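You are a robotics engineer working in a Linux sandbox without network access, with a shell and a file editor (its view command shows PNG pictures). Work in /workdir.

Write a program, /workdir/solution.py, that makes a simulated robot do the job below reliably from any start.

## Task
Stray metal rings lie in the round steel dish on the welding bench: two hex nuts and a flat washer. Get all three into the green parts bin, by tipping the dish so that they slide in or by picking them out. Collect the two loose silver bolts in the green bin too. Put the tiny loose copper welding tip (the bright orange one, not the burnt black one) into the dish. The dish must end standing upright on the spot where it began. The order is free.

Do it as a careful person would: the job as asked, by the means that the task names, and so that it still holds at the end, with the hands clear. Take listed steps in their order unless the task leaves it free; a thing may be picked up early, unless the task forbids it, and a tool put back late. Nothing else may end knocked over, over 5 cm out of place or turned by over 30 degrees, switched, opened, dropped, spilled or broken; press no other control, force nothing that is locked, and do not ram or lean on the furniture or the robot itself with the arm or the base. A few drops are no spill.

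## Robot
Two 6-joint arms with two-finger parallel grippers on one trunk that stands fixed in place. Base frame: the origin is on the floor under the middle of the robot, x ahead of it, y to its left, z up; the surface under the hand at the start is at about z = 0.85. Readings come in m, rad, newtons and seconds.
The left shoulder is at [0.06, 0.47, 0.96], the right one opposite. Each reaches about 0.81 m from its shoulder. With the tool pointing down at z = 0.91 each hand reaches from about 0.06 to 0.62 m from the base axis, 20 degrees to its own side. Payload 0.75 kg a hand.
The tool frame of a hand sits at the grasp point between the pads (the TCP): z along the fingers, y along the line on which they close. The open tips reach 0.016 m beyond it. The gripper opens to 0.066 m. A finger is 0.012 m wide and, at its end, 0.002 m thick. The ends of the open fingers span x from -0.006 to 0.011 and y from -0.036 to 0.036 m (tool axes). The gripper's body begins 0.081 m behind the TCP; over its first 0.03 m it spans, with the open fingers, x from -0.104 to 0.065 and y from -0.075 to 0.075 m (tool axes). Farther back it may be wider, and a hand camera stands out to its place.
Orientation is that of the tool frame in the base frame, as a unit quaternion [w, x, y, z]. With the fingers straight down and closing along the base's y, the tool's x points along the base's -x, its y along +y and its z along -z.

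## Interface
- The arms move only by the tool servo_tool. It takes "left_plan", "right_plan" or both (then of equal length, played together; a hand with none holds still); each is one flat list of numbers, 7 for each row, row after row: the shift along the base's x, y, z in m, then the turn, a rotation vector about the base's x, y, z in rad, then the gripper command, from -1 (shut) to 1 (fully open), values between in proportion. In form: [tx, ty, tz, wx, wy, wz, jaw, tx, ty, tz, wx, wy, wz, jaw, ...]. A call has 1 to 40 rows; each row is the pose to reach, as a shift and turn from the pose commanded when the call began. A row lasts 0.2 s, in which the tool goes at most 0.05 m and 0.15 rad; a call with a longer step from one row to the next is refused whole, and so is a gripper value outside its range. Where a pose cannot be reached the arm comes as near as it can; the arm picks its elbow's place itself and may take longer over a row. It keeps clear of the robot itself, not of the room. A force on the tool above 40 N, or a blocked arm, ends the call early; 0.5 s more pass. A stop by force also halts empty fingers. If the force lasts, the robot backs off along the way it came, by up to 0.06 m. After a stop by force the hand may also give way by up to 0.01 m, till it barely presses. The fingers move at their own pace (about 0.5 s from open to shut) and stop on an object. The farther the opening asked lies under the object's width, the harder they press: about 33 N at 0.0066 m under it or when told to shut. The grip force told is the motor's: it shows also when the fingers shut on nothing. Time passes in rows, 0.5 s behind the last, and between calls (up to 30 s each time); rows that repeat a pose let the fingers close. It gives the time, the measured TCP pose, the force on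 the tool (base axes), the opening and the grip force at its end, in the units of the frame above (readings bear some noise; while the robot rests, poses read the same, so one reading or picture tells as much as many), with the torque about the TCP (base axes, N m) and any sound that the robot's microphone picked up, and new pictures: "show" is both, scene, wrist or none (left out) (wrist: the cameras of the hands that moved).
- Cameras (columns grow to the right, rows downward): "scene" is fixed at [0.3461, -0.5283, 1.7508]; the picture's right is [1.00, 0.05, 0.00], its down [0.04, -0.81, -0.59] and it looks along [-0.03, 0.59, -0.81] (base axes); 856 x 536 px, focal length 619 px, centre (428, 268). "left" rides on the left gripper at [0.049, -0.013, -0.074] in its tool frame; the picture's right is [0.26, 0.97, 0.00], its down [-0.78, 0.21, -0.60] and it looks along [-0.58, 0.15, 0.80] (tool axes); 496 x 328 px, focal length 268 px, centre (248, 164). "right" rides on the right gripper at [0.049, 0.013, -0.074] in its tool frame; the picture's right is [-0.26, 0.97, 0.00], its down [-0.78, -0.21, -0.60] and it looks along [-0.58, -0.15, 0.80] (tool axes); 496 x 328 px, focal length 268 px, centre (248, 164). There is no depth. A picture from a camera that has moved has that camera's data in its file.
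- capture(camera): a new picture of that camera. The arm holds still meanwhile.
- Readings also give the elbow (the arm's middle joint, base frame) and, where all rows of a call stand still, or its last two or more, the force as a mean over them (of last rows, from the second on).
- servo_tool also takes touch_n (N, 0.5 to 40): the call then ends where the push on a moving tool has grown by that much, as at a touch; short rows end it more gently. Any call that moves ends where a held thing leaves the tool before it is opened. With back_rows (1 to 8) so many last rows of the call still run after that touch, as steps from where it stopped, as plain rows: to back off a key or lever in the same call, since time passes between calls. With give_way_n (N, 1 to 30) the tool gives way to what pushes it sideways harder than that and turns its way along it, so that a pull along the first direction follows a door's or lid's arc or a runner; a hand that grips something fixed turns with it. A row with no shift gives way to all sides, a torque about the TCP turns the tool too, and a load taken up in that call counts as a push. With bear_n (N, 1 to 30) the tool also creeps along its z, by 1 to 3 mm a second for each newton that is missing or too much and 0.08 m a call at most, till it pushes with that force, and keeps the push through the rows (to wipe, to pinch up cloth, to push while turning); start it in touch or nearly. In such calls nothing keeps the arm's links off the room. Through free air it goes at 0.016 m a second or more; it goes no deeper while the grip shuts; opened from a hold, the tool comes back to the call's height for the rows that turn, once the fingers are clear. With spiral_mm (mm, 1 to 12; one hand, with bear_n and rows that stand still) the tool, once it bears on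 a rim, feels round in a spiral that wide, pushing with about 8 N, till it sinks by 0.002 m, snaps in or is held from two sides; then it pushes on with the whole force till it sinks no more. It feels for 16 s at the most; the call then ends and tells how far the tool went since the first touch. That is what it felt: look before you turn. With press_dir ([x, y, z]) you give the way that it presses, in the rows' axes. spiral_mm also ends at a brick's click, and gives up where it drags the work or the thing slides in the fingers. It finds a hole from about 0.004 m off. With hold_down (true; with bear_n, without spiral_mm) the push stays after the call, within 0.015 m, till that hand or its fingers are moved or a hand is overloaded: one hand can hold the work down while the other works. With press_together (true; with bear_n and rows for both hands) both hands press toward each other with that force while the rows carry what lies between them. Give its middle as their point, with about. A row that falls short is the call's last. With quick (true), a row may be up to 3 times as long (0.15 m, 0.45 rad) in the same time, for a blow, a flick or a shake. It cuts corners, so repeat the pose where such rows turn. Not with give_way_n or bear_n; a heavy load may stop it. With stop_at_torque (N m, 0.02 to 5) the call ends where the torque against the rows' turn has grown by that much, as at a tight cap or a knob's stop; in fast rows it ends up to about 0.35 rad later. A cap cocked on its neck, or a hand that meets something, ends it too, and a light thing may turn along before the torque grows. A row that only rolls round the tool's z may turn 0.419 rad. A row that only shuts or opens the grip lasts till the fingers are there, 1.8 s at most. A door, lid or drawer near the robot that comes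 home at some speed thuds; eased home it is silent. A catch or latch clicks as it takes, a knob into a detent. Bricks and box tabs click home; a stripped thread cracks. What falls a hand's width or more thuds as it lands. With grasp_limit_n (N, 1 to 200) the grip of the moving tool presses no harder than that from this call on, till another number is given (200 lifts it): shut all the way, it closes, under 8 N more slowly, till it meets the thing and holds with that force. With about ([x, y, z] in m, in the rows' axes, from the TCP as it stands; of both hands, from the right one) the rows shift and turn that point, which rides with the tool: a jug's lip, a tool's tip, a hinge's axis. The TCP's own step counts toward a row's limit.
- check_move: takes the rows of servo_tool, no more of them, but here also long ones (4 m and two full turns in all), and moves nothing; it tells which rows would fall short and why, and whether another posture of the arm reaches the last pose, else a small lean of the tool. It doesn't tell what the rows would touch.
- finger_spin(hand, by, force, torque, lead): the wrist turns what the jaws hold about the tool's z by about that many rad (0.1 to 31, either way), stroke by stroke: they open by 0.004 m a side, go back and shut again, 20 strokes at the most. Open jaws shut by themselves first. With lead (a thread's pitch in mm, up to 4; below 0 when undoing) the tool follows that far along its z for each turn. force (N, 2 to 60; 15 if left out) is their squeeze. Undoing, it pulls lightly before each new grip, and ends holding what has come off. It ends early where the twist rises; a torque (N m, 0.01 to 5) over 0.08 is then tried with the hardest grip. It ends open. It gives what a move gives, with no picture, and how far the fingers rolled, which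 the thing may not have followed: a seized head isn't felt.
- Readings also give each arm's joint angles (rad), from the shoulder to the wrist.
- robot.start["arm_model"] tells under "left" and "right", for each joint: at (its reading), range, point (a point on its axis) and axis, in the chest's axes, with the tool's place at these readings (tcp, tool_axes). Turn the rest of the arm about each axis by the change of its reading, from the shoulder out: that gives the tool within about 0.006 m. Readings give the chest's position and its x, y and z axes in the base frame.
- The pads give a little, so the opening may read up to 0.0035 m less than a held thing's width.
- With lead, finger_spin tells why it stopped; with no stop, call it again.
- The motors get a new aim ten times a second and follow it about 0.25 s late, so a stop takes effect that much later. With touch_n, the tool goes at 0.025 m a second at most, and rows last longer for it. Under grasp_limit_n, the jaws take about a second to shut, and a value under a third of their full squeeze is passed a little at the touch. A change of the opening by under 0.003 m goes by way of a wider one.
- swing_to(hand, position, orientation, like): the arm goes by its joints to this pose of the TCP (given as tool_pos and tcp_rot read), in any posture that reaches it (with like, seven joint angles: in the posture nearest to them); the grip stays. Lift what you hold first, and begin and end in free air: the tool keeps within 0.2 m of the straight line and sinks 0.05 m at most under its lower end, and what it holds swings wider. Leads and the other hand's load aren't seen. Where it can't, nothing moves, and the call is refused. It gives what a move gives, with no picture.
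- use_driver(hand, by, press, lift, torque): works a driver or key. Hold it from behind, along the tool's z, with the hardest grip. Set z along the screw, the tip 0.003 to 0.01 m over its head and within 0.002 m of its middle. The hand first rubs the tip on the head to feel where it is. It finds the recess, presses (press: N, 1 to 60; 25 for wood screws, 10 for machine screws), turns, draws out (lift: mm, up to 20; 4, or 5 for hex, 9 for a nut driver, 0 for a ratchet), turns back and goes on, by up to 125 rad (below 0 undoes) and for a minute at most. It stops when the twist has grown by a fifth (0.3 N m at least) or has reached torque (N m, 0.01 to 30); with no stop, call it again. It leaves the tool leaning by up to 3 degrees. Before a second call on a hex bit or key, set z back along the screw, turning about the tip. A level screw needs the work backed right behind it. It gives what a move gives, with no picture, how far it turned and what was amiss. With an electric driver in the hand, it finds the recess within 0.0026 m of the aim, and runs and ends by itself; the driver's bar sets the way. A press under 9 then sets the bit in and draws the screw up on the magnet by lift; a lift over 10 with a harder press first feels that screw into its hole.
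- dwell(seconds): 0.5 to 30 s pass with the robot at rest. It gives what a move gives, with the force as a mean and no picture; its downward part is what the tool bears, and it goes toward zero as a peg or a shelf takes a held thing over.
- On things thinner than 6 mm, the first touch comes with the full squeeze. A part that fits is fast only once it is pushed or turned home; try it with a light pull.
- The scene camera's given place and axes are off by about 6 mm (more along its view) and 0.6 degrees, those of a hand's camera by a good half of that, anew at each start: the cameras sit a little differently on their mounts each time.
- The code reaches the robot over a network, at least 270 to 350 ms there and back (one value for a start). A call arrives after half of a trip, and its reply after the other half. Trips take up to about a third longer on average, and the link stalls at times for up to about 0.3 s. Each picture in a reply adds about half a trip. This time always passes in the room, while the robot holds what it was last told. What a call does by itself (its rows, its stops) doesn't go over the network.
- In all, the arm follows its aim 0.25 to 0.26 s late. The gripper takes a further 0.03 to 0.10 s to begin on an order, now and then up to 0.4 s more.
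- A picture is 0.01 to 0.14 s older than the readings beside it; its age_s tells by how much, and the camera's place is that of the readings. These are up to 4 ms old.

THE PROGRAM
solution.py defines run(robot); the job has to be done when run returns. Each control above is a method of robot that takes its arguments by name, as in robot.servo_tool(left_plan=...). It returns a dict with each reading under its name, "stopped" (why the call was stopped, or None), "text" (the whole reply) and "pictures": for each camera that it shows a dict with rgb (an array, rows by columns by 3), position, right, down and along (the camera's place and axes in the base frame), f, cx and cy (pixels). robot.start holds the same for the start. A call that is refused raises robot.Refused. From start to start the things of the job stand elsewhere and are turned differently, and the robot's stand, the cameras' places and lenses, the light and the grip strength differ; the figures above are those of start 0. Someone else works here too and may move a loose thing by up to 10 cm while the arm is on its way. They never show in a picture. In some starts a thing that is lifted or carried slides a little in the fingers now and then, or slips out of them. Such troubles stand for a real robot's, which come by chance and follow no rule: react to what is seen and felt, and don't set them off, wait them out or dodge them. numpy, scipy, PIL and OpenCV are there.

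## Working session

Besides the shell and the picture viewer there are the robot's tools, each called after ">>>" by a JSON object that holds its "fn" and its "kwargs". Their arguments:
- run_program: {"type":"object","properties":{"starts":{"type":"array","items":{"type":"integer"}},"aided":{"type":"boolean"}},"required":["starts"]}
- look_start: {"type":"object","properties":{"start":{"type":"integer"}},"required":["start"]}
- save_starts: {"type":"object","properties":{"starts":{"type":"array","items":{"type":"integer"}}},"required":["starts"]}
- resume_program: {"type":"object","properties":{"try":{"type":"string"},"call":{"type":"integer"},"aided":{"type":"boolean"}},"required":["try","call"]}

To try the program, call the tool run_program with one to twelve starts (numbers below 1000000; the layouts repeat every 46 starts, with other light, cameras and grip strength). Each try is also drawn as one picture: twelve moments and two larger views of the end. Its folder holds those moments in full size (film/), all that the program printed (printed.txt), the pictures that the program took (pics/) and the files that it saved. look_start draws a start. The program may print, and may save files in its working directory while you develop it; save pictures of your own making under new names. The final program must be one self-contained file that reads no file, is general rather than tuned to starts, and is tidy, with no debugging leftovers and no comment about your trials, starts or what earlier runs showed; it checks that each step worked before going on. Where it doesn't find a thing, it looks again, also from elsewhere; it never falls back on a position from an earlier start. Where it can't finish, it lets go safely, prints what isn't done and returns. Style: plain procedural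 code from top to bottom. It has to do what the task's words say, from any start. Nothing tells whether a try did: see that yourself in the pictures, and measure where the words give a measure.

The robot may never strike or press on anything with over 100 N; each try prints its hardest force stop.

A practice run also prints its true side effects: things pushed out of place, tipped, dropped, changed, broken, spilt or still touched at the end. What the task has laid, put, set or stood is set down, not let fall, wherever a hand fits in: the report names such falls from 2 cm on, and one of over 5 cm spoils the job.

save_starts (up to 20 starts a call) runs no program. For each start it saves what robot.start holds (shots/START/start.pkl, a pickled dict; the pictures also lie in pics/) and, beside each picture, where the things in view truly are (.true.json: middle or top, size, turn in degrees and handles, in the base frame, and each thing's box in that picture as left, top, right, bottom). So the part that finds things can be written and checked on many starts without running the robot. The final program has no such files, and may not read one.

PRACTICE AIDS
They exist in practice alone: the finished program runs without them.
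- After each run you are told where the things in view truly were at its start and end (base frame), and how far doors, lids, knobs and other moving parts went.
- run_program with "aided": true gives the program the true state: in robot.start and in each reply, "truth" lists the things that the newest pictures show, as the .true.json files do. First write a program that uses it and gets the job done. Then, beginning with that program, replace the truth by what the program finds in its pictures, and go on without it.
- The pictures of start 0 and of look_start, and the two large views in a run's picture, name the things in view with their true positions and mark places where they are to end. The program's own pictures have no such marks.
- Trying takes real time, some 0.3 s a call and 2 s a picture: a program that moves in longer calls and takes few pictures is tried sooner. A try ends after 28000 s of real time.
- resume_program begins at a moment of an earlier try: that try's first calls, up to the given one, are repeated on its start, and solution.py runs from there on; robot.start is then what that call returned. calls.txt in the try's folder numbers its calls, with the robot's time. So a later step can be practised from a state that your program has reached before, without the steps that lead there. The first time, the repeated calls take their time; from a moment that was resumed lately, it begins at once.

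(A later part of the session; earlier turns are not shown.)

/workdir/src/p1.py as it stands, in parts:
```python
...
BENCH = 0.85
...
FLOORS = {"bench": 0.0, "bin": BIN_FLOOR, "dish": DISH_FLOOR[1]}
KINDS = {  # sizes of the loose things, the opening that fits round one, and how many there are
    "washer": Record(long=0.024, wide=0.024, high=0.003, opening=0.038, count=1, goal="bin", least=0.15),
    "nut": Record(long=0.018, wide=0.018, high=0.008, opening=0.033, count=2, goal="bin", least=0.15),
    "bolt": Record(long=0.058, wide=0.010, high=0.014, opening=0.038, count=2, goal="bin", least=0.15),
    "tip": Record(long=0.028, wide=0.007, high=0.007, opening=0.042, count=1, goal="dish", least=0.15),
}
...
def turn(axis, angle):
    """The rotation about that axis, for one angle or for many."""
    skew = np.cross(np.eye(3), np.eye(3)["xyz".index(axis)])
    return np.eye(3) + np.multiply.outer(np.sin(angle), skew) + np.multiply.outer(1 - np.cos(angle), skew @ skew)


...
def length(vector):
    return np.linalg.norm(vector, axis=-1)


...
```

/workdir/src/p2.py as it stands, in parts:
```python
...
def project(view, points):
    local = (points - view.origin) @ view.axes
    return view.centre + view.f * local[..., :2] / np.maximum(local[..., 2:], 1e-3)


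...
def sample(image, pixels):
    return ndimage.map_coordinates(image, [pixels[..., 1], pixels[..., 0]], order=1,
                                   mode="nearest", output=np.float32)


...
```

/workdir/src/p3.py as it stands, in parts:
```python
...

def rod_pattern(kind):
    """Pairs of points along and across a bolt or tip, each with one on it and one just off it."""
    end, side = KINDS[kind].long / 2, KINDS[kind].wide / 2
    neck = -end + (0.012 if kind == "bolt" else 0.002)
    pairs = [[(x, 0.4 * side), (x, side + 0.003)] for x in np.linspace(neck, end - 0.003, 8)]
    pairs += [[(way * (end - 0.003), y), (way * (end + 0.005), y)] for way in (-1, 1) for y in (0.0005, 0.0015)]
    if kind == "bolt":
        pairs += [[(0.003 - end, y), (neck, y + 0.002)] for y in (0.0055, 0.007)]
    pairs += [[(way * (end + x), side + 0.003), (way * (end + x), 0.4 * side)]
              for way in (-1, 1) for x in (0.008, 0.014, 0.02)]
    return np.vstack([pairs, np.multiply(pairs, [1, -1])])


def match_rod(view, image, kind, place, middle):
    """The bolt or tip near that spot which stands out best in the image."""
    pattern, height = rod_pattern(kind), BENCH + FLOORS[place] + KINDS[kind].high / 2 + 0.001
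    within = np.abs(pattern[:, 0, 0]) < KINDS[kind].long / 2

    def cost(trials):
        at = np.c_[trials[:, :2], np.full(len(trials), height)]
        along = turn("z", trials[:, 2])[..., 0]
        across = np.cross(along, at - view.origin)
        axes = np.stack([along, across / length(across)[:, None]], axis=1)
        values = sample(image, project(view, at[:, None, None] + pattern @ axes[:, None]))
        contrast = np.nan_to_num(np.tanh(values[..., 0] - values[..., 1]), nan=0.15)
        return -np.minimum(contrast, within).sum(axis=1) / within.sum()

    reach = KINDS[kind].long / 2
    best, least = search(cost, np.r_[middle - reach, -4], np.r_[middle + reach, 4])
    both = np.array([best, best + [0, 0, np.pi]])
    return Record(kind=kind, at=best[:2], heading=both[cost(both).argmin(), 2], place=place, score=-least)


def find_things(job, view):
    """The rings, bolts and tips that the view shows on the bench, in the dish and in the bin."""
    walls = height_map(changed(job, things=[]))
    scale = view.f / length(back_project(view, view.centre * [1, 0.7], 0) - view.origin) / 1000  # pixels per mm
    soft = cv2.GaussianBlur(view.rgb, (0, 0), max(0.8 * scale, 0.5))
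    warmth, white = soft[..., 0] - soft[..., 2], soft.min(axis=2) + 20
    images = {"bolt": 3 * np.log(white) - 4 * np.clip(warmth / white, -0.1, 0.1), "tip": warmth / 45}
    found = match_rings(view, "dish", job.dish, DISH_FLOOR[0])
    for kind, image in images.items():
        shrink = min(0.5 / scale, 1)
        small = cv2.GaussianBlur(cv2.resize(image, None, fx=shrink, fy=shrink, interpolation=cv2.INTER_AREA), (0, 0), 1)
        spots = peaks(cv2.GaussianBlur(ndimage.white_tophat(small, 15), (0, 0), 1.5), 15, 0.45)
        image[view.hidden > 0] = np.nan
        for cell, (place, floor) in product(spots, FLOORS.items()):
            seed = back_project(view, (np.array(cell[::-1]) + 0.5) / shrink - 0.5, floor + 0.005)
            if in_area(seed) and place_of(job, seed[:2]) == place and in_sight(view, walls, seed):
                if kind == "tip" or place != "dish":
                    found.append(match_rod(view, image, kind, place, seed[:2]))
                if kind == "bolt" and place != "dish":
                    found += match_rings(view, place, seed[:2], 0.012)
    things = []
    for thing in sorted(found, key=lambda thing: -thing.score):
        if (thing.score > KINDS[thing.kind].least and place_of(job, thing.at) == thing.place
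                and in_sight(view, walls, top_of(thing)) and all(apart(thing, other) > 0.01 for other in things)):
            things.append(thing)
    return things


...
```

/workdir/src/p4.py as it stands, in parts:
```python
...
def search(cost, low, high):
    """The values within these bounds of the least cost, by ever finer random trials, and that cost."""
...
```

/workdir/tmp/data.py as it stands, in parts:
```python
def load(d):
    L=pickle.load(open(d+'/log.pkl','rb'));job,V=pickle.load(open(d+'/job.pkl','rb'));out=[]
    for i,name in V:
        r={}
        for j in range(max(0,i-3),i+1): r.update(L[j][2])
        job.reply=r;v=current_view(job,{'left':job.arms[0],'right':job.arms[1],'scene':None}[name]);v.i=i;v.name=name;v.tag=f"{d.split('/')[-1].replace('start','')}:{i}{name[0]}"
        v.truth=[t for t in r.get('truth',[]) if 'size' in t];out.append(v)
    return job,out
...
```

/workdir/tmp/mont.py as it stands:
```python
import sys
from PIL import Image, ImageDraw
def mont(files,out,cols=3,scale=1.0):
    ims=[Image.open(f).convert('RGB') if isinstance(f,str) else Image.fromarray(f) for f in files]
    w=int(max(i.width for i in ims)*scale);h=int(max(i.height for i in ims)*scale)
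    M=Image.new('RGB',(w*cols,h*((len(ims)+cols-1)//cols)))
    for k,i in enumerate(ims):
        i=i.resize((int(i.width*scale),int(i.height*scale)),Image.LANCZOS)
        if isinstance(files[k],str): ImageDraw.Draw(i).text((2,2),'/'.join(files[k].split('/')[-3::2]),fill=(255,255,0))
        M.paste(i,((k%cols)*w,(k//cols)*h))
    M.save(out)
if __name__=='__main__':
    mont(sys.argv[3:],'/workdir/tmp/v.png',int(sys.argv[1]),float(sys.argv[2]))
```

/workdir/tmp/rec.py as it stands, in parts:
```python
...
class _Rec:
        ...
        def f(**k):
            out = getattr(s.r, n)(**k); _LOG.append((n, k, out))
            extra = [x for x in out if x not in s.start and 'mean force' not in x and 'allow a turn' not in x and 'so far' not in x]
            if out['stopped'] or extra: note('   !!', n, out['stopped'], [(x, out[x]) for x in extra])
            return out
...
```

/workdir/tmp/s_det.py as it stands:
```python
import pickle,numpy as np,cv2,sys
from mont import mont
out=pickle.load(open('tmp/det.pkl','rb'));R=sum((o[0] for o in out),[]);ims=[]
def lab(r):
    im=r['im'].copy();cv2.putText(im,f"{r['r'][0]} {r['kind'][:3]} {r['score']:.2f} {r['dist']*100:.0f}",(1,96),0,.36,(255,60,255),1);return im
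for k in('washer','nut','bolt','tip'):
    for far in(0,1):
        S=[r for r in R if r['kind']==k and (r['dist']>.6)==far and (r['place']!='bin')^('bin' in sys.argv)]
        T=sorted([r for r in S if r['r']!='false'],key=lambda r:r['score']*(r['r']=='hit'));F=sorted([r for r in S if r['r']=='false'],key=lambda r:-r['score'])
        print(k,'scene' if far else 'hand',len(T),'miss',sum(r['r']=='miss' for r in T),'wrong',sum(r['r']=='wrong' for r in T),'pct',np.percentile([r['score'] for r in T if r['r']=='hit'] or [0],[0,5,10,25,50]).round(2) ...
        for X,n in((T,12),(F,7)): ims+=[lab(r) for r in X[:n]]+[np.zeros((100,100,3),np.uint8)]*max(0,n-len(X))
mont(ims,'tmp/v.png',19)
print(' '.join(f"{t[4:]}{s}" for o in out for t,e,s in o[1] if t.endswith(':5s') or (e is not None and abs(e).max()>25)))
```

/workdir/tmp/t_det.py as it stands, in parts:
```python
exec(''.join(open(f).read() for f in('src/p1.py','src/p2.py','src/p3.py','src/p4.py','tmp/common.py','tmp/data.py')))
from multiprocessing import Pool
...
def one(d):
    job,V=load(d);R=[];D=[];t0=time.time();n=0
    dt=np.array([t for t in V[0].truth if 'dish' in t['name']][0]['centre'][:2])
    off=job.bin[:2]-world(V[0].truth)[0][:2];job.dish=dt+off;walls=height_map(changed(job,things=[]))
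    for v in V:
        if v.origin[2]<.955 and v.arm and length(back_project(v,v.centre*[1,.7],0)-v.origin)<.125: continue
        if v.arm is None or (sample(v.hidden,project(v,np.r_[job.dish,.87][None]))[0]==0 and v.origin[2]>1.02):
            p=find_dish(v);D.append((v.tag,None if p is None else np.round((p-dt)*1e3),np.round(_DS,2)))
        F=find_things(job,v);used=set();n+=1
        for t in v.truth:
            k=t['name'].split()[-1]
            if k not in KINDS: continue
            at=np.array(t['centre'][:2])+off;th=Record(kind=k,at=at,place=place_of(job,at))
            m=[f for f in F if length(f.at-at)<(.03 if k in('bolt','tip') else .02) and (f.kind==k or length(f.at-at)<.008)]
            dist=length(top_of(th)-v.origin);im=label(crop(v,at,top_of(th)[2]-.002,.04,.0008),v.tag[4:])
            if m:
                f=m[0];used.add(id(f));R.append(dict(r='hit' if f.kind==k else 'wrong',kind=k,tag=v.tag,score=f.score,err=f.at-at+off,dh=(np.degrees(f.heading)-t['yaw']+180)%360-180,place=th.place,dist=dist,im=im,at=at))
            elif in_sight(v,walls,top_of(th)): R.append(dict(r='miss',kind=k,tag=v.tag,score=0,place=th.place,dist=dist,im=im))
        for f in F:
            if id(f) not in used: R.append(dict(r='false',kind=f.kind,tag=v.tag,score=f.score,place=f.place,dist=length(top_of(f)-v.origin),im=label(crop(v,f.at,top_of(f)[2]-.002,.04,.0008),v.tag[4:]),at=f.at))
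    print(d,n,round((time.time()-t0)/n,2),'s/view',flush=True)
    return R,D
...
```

View /workdir/tmp/v.png

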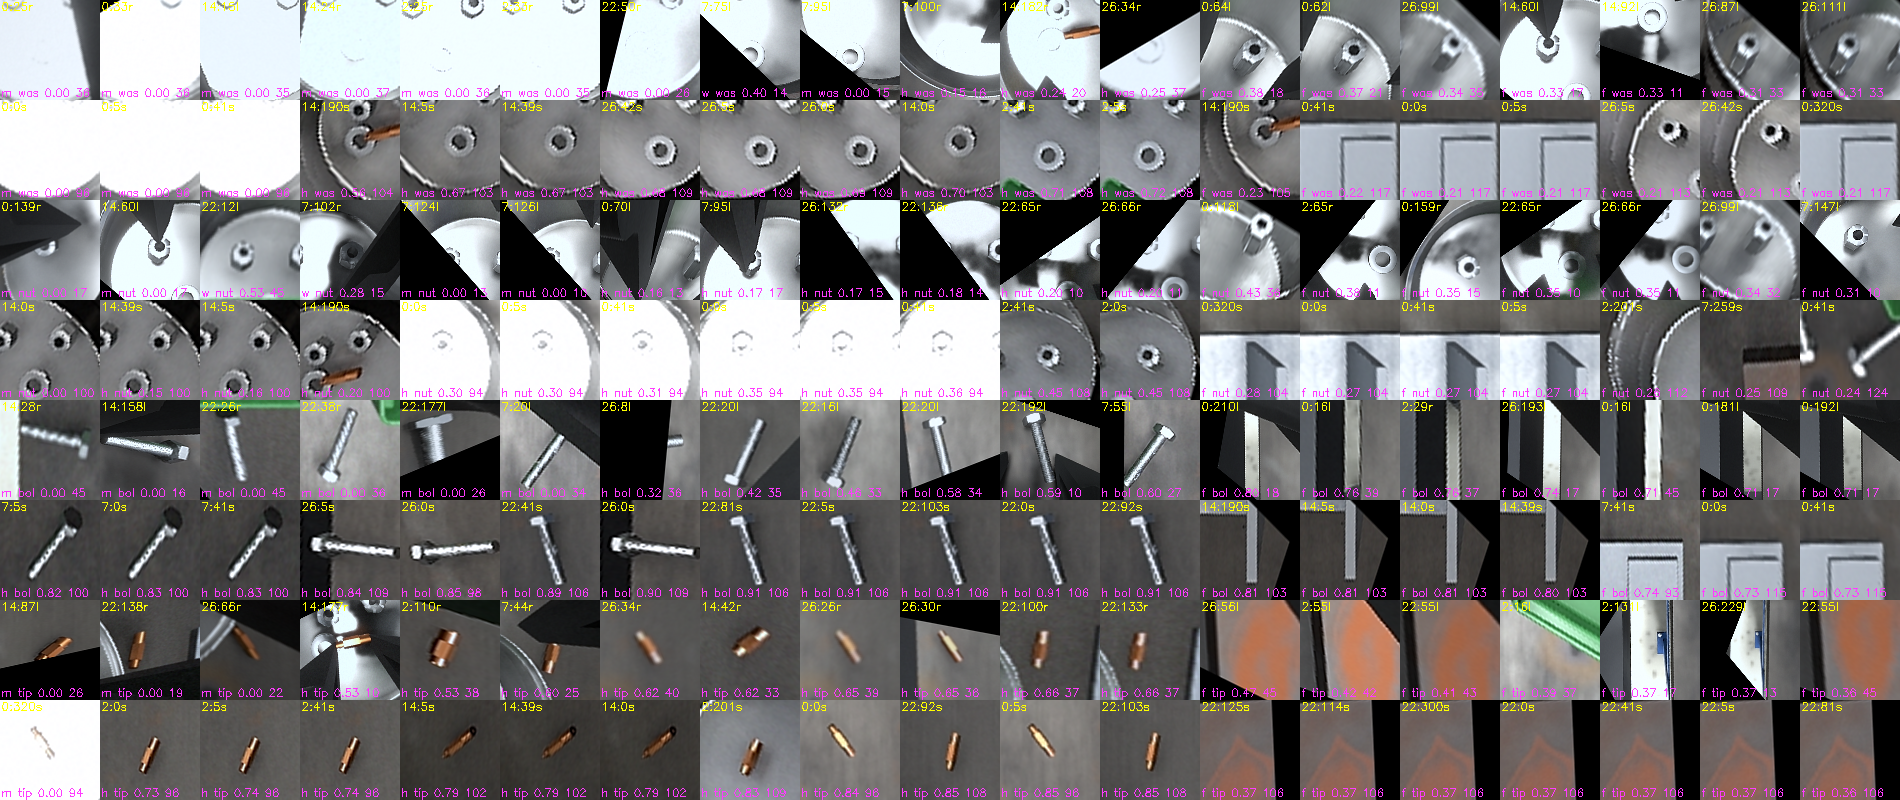

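```bash
cd /workdir && export OMP_NUM_THREADS=1 OPENBLAS_NUM_THREADS=1 && python - <<'E'
s=open('src/p3.py').read()
a=s.index('def rod_pattern');b=s.index('def find_things')
new='''def rod_pattern(kind):
    """For each side and end of a bolt or tip, pairs of points on it and off it, along and across."""
    end, side = KINDS[kind].long / 2, KINDS[kind].wide / 2
    neck = -end + (0.012 if kind == "bolt" else 0.002)
    parts = []
    for way in (-1, 1):
        parts.append([[(x, way * 0.4 * side), (x, way * (side + off))]
                      for x, off in zip(np.linspace(neck, end - 0.003, 12), [0.003, 0.007, 0.003] * 4)])
        parts.append([[(way * (end - on), y), (way * (end + off), y)]
                      for on, off in ((0.002, 0.004), (0.004, 0.006), (0.006, 0.01), (0.008, 0.014))
                      for y in (-0.0015, 0, 0.0015)])
    if kind == "bolt":
        parts.append([[(on - end, y), (neck + on, y)] for on in (0.002, 0.003, 0.004)
                      for y in (-0.0075, -0.006, 0.006, 0.0075)])
    return np.array(parts)


def match_rod(view, image, kind, place, middle):
    """The bolt or tip near that spot which stands out best in the image."""
    pattern, height = rod_pattern(kind), BENCH + FLOORS[place] + KINDS[kind].high / 2 + 0.001

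    def contrasts(trials):
        at = np.c_[trials[:, :2], np.full(len(trials), height)]
        along = turn("z", trials[:, 2])[..., 0]
        across = np.cross(along, at - view.origin)
        axes = np.stack([along, across / length(across)[:, None]], axis=1)
        values = sample(image, project(view, at[:, None, None, None] + pattern @ axes[:, None, None]))
        return np.nan_to_num(np.tanh(values[..., 0] - values[..., 1]), nan=0.15).mean(axis=2)

    def cost(trials):
        return -np.average(contrasts(trials), axis=1, weights=[2, 1, 2, 1, 1][:len(pattern)])

    reach = KINDS[kind].long / 2
    best, least = search(cost, np.r_[middle - reach, -4], np.r_[middle + reach, 4])
    both = np.array([best, best + [0, 0, np.pi]])
    best = both[cost(both).argmin()]
    score = (contrasts(best[None])[0, :4].min() - least) / 2
    return Record(kind=kind, at=best[:2], heading=best[2], place=place, score=score, parts=contrasts(best[None])[0])


'''
open('src/p3.py','w').write(s[:a]+new+s[b:])
s=open('tmp/t_det.py').read()
s=s.replace("tag=v.tag,score=f.score,","tag=v.tag,score=f.score,parts=getattr(f,'parts',0),")
open('tmp/t_det.py','w').write(s)
E
time python tmp/t_det.py 'runs/009*' && python tmp/s_det.py
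```

```text
runs/009_start14 47 0.7 s/view
runs/009_start0 52 0.95 s/view
runs/009_start2 33 1.1 s/view
runs/009_start26 43 0.9 s/view
runs/009_start22 54 1.54 s/view
runs/009_start7 46 0.9 s/view
washer hand 60 miss 8 wrong 1 pct [0.15 0.26 0.39 0.68 0.85] false [0.38, 0.37, 0.34, 0.33, 0.33, 0.31, 0.31, 0.31]
washer scene 19 miss 3 wrong 0 pct [0.56 0.64 0.67 0.68 0.72] false [0.23, 0.22, 0.21, 0.21, 0.21, 0.21, 0.21, 0.21]
nut hand 173 miss 4 wrong 2 pct [0.16 0.21 0.34 0.52 0.64] false [0.43, 0.38, 0.35, 0.35, 0.35, 0.34, 0.31, 0.3]
nut scene 49 miss 1 wrong 0 pct [0.15 0.24 0.31 0.47 0.59] false [0.28, 0.27, 0.27, 0.27, 0.27, 0.26, 0.26, 0.26]
bolt hand 82 miss 6 wrong 0 pct [0.3  0.36 0.38 0.43 0.72] false [0.75, 0.73, 0.71, 0.7, 0.68, 0.68, 0.67, 0.65]
bolt scene 40 miss 0 wrong 0 pct [0.83 0.84 0.87 0.91 0.94] false [0.65, 0.64, 0.63, 0.63, 0.62, 0.62, 0.61, 0.6]
tip hand 47 miss 3 wrong 0 pct [0.28 0.38 0.42 0.63 0.81] false [0.46, 0.43, 0.42, 0.42, 0.4, 0.4, 0.39, 0.39]
tip scene 29 miss 1 wrong 0 pct [0.7  0.72 0.76 0.8  0.82] false [0.34, 0.33, 0.33, 0.33, 0.32, 0.31, 0.31, 0.31]
0:5s[0.65 0.26] 14:5s[0.6  0.21] 2:5s[0.54 0.24] 22:5s[0.68 0.26] 22:30r[0.23 0.23] 26:5s[0.62 0.24] 7:5s[0.65 0.26]
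real	2m31.100s
user	4m39.233s
sys	0m2.238s
```

View /workdir/tmp/v.png

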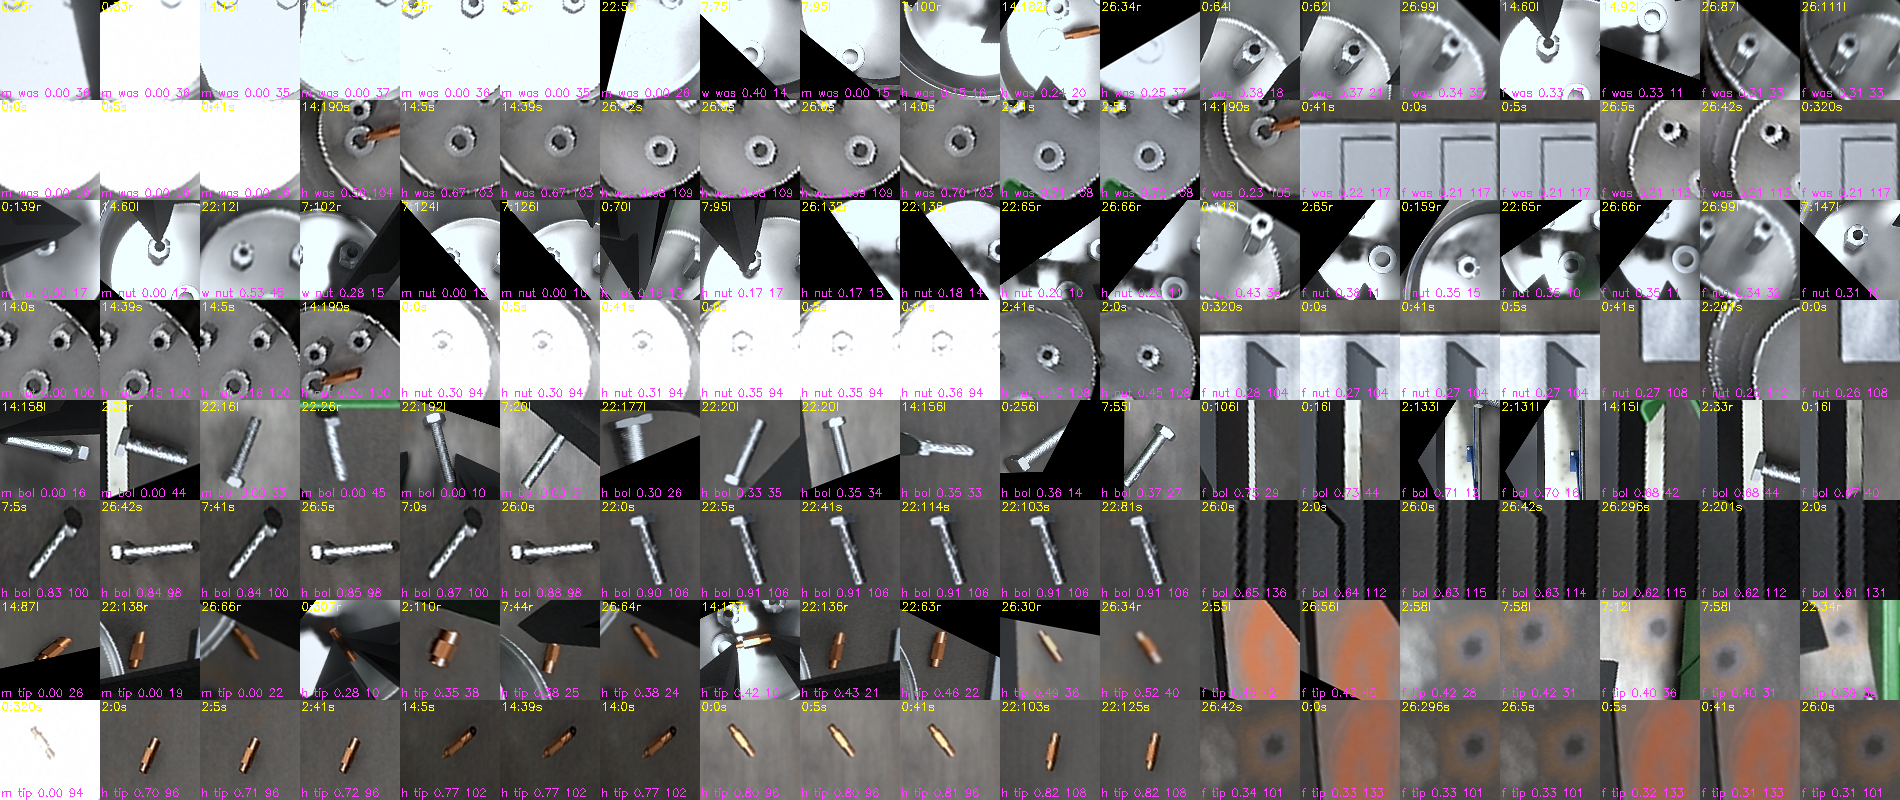

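```bash
cd /workdir && export OMP_NUM_THREADS=1 OPENBLAS_NUM_THREADS=1 && python - <<'E'
s=open('src/p3.py').read()
s=s.replace('''        parts.append([[(way * (end - on), y), (way * (end + off), y)]
                      for on, off in ((0.002, 0.004), (0.004, 0.006), (0.006, 0.01), (0.008, 0.014))
                      for y in (-0.0015, 0, 0.0015)])''','''        parts.append([[(way * (end - off / 2), fan * 0.0015), (way * (end + off), fan * 0.8 * off)]
                      for off in (0.004, 0.008, 0.012) for fan in np.linspace(-1, 1, 4)])''')
s=s.replace("nan=0.15).mean(axis=2)","nan=0.15)")
s=s.replace("np.average(contrasts(trials), axis=1,","np.average(contrasts(trials).mean(axis=2), axis=1,")
s=s.replace("(contrasts(best[None])[0, :4].min() - least) / 2","(np.quantile(contrasts(best[None])[0, :4], 0.3, axis=1).min() - least) / 2")
s=s.replace("parts=contrasts(best[None])[0]","parts=np.r_[contrasts(best[None])[0].mean(1),np.quantile(contrasts(best[None])[0, :4], 0.3, axis=1)]")
s=s.replace("15, 0.45)","15, 0.35)")
open('src/p3.py','w').write(s)
E
time python tmp/t_det.py 'runs/009*' && python tmp/s_det.py; cat > tmp/a.py <<'E'
import pickle,numpy as np
np.set_printoptions(suppress=True,linewidth=220,precision=2)
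out=pickle.load(open('tmp/det.pkl','rb'));R=sum((o[0] for o in out),[])
for r in sorted([r for r in R if r['r']=='false' and r['kind']=='bolt'],key=lambda r:-r['score'])[:8]: print(r['tag'],round(r['score'],2),r['at'],r['parts'])
for r in sorted([r for r in R if r['r']=='hit' and r['kind']=='bolt' and r['place']!='bin'],key=lambda r:r['score'])[:36]: print(r['tag'],round(r['score'],2),r['err']*1e3,round(r['dh']),r['parts'],round(r['dist'],2))
E
python tmp/a.py
```

```text
runs/009_start14 47 0.98 s/view
runs/009_start0 52 1.26 s/view
runs/009_start2 33 1.36 s/view
runs/009_start26 43 1.43 s/view
runs/009_start22 54 2.21 s/view
runs/009_start7 46 1.39 s/view
washer hand 60 miss 8 wrong 1 pct [0.15 0.26 0.39 0.68 0.85] false [0.38, 0.37, 0.34, 0.33, 0.33, 0.31, 0.31, 0.31]
washer scene 19 miss 3 wrong 0 pct [0.56 0.64 0.67 0.68 0.72] false [0.23, 0.22, 0.21, 0.21, 0.21, 0.21, 0.21, 0.21]
nut hand 173 miss 4 wrong 2 pct [0.16 0.21 0.34 0.52 0.64] false [0.43, 0.38, 0.35, 0.35, 0.35, 0.34, 0.31, 0.3]
nut scene 49 miss 1 wrong 0 pct [0.15 0.24 0.31 0.47 0.59] false [0.28, 0.27, 0.27, 0.27, 0.27, 0.26, 0.26, 0.26]
bolt hand 83 miss 4 wrong 0 pct [0.16 0.3  0.38 0.43 0.59] false [0.83, 0.7, 0.59, 0.5, 0.44, 0.44, 0.43, 0.43]
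bolt scene 40 miss 0 wrong 0 pct [0.74 0.8  0.9  0.91 0.95] false [0.48, 0.48, 0.48, 0.48, 0.38, 0.38, 0.37, 0.37]
tip hand 46 miss 3 wrong 0 pct [0.35 0.38 0.4  0.59 0.78] false [0.39, 0.38, 0.35, 0.35, 0.34, 0.34, 0.33, 0.33]
tip scene 29 miss 0 wrong 0 pct [0.27 0.64 0.65 0.78 0.79] false [0.3, 0.29, 0.29, 0.29, 0.28, 0.28, 0.28, 0.27]
0:5s[0.65 0.26] 14:5s[0.6  0.21] 2:5s[0.54 0.24] 22:5s[0.68 0.26] 22:30r[0.23 0.23] 26:5s[0.62 0.24] 7:5s[0.65 0.26]
009_0:106l 0.83 [ 0.23 -0.14] [0.99 0.82 0.96 0.79 0.08 0.99 0.88 0.96 0.87]
009_0:29r 0.7 [0.23 0.13] [0.93 0.79 0.99 0.69 0.1  0.91 0.7  0.99 0.63]
009_0:29r 0.59 [0.23 0.1 ] [0.81 0.71 0.98 0.67 0.08 0.78 0.58 0.98 0.45]
009_0:16l 0.5 [0.23 0.03] [0.74 0.51 1.   0.97 0.41 0.75 0.23 1.   0.96]
009_14:0s 0.48 [0.77 0.11] [0.99 0.15 0.99 0.99 0.56 0.99 0.15 0.99 0.99]
009_14:39s 0.48 [0.77 0.11] [0.99 0.15 0.99 0.99 0.56 0.99 0.15 0.99 0.99]
009_14:190s 0.48 [0.77 0.11] [0.99 0.15 0.99 0.99 0.56 0.99 0.15 0.99 0.99]
009_14:5s 0.48 [0.77 0.11] [0.99 0.15 0.99 0.99 0.56 0.99 0.15 0.99 0.99]
009_22:16l 0.16 [12.01 14.9 ] -143 [ 0.22  0.18  0.47  0.92 -0.03 -0.04  0.18  0.08  0.93] 0.33
009_22:205l 0.19 [ 6.78 25.82] -69 [0.16 0.75 0.16 0.28 0.55 0.07 0.8  0.15 0.21] 0.1
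009_22:20l 0.29 [2.55 2.53] 5 [0.76 0.15 0.39 0.94 0.15 0.83 0.15 0.15 0.93] 0.35
009_22:177l 0.3 [2.88 2.08] -1 [0.56 0.15 0.64 0.15 0.46 0.15 0.15 0.15 0.15] 0.26
009_14:156l 0.3 [14.85 11.38] -179 [ 0.95 -0.05  0.94  0.98 -0.05  0.98 -0.06  0.95  0.96] 0.33
009_22:20l 0.35 [0.23 3.84] -178 [0.67 0.15 0.66 0.92 0.15 0.57 0.15 0.59 0.9 ] 0.34
009_0:256l 0.36 [10.71 -2.11] -178 [0.55 0.15 0.92 0.69 0.18 0.15 0.15 0.95 0.38] 0.14
009_22:38r 0.37 [-3.41  7.14] 2 [0.58 0.54 0.29 0.56 0.91 0.42 0.34 0.21 0.47] 0.36
009_26:59l 0.38 [3.53 4.94] -175 [0.76 0.15 0.75 0.97 0.15 0.91 0.15 0.87 0.95] 0.32
009_7:55l 0.38 [4.37 4.56] 3 [0.71 0.68 0.68 0.35 0.49 0.68 0.41 0.7  0.15] 0.27
009_2:20l 0.38 [ 6.49 -0.26] 1 [0.74 0.15 0.79 0.97 0.15 0.89 0.15 0.87 0.96] 0.38
009_0:244l 0.39 [14.89 -3.54] 5 [0.87 0.63 0.61 0.15 0.67 0.89 0.15 0.15 0.15] 0.14
009_0:232l 0.4 [10.14 -1.45] 179 [0.83 0.5  0.97 0.36 0.09 0.97 0.16 0.97 0.15] 0.14
009_0:242l 0.4 [9.43 0.33] -4 [0.94 0.15 0.71 0.96 0.15 0.96 0.15 0.67 0.96] 0.17
009_0:254l 0.4 [ 8.59 -0.  ] -3 [0.96 0.15 0.72 0.97 0.08 0.97 0.15 0.7  0.97] 0.17
009_0:230l 0.41 [7.47 1.1 ] -3 [0.97 0.15 0.73 0.99 0.09 0.96 0.15 0.82 0.98] 0.17
009_14:28r 0.41 [-3.76 -0.05] -176 [ 0.96  0.48  0.78  0.77  0.99  0.95 -0.    0.93  0.82] 0.45
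009_22:211l 0.42 [-1.04  1.69] 0 [0.71 0.83 0.71 0.15 0.98 0.39 0.82 0.4  0.15] 0.2
009_2:11l 0.42 [8.1  4.79] 1 [0.95 0.15 0.88 0.93 0.15 0.95 0.15 0.84 0.92] 0.34
009_22:211l 0.43 [0.47 6.68] 1 [0.91 0.15 0.96 0.96 0.05 0.89 0.15 0.96 0.99] 0.15
009_22:177l 0.43 [-0.75  9.84] 0 [0.94 0.15 0.96 0.84 0.15 0.92 0.15 0.95 0.94] 0.14
009_2:133l 0.44 [9.66 6.7 ] -179 [0.82 0.23 0.89 0.88 0.35 0.79 0.17 0.88 0.87] 0.11
009_22:235r 0.44 [-1.61  3.95] 1 [0.91 0.56 0.82 0.15 0.98 0.95 0.15 0.93 0.15] 0.14
009_2:33r 0.45 [4.56 2.11] -5 [0.9  0.75 0.58 0.56 0.97 0.91 0.78 0.4  0.15] 0.44
009_26:249l 0.46 [-6.84  5.67] 0 [0.98 0.12 0.79 0.8  0.89 0.97 0.15 0.87 0.91] 0.11
009_0:254l 0.46 [ 6.12 -0.31] 2 [0.93 0.15 0.95 0.95 0.52 0.91 0.15 0.95 0.95] 0.15
009_26:229l 0.46 [4.  2.9] 3 [0.92 0.33 0.91 0.92 0.88 0.93 0.1  0.88 0.89] 0.11
009_0:242l 0.46 [ 5.56 -0.54] 1 [0.94 0.15 0.96 0.95 0.53 0.95 0.15 0.96 0.94] 0.15
009_2:152l 0.47 [0.89 7.61] 0 [0.98 0.15 0.96 0.97 0.58 0.97 0.15 0.96 0.98] 0.14
009_2:131l 0.48 [2.39 3.67] 0 [0.95 0.53 0.84 0.89 0.65 0.94 0.15 0.83 0.86] 0.15
009_26:229l 0.48 [5.6  4.03] 4 [0.94 0.76 0.84 0.42 0.82 0.96 0.57 0.88 0.16] 0.23
009_0:230l 0.48 [ 5.98 -1.02] 1 [0.95 0.36 0.96 0.93 0.62 0.96 0.15 0.94 0.92] 0.15
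009_2:154l 0.5 [-0.23  8.87] -2 [0.96 0.15 0.98 0.98 0.9  0.95 0.15 0.98 0.97] 0.11
009_26:247l 0.5 [1.97 4.75] -179 [0.96 0.95 0.98 0.5  0.65 0.96 0.95 0.97 0.15] 0.15
009_26:227l 0.51 [3.09 3.28] -179 [0.96 0.94 0.98 0.57 0.66 0.95 0.93 0.98 0.15] 0.15
009_26:216l 0.51 [1.12 3.04] 2 [0.94 0.32 0.93 0.99 0.89 0.93 0.18 0.95 0.99] 0.11
real	3m38.368s
user	6m37.825s
sys	0m2.159s
```

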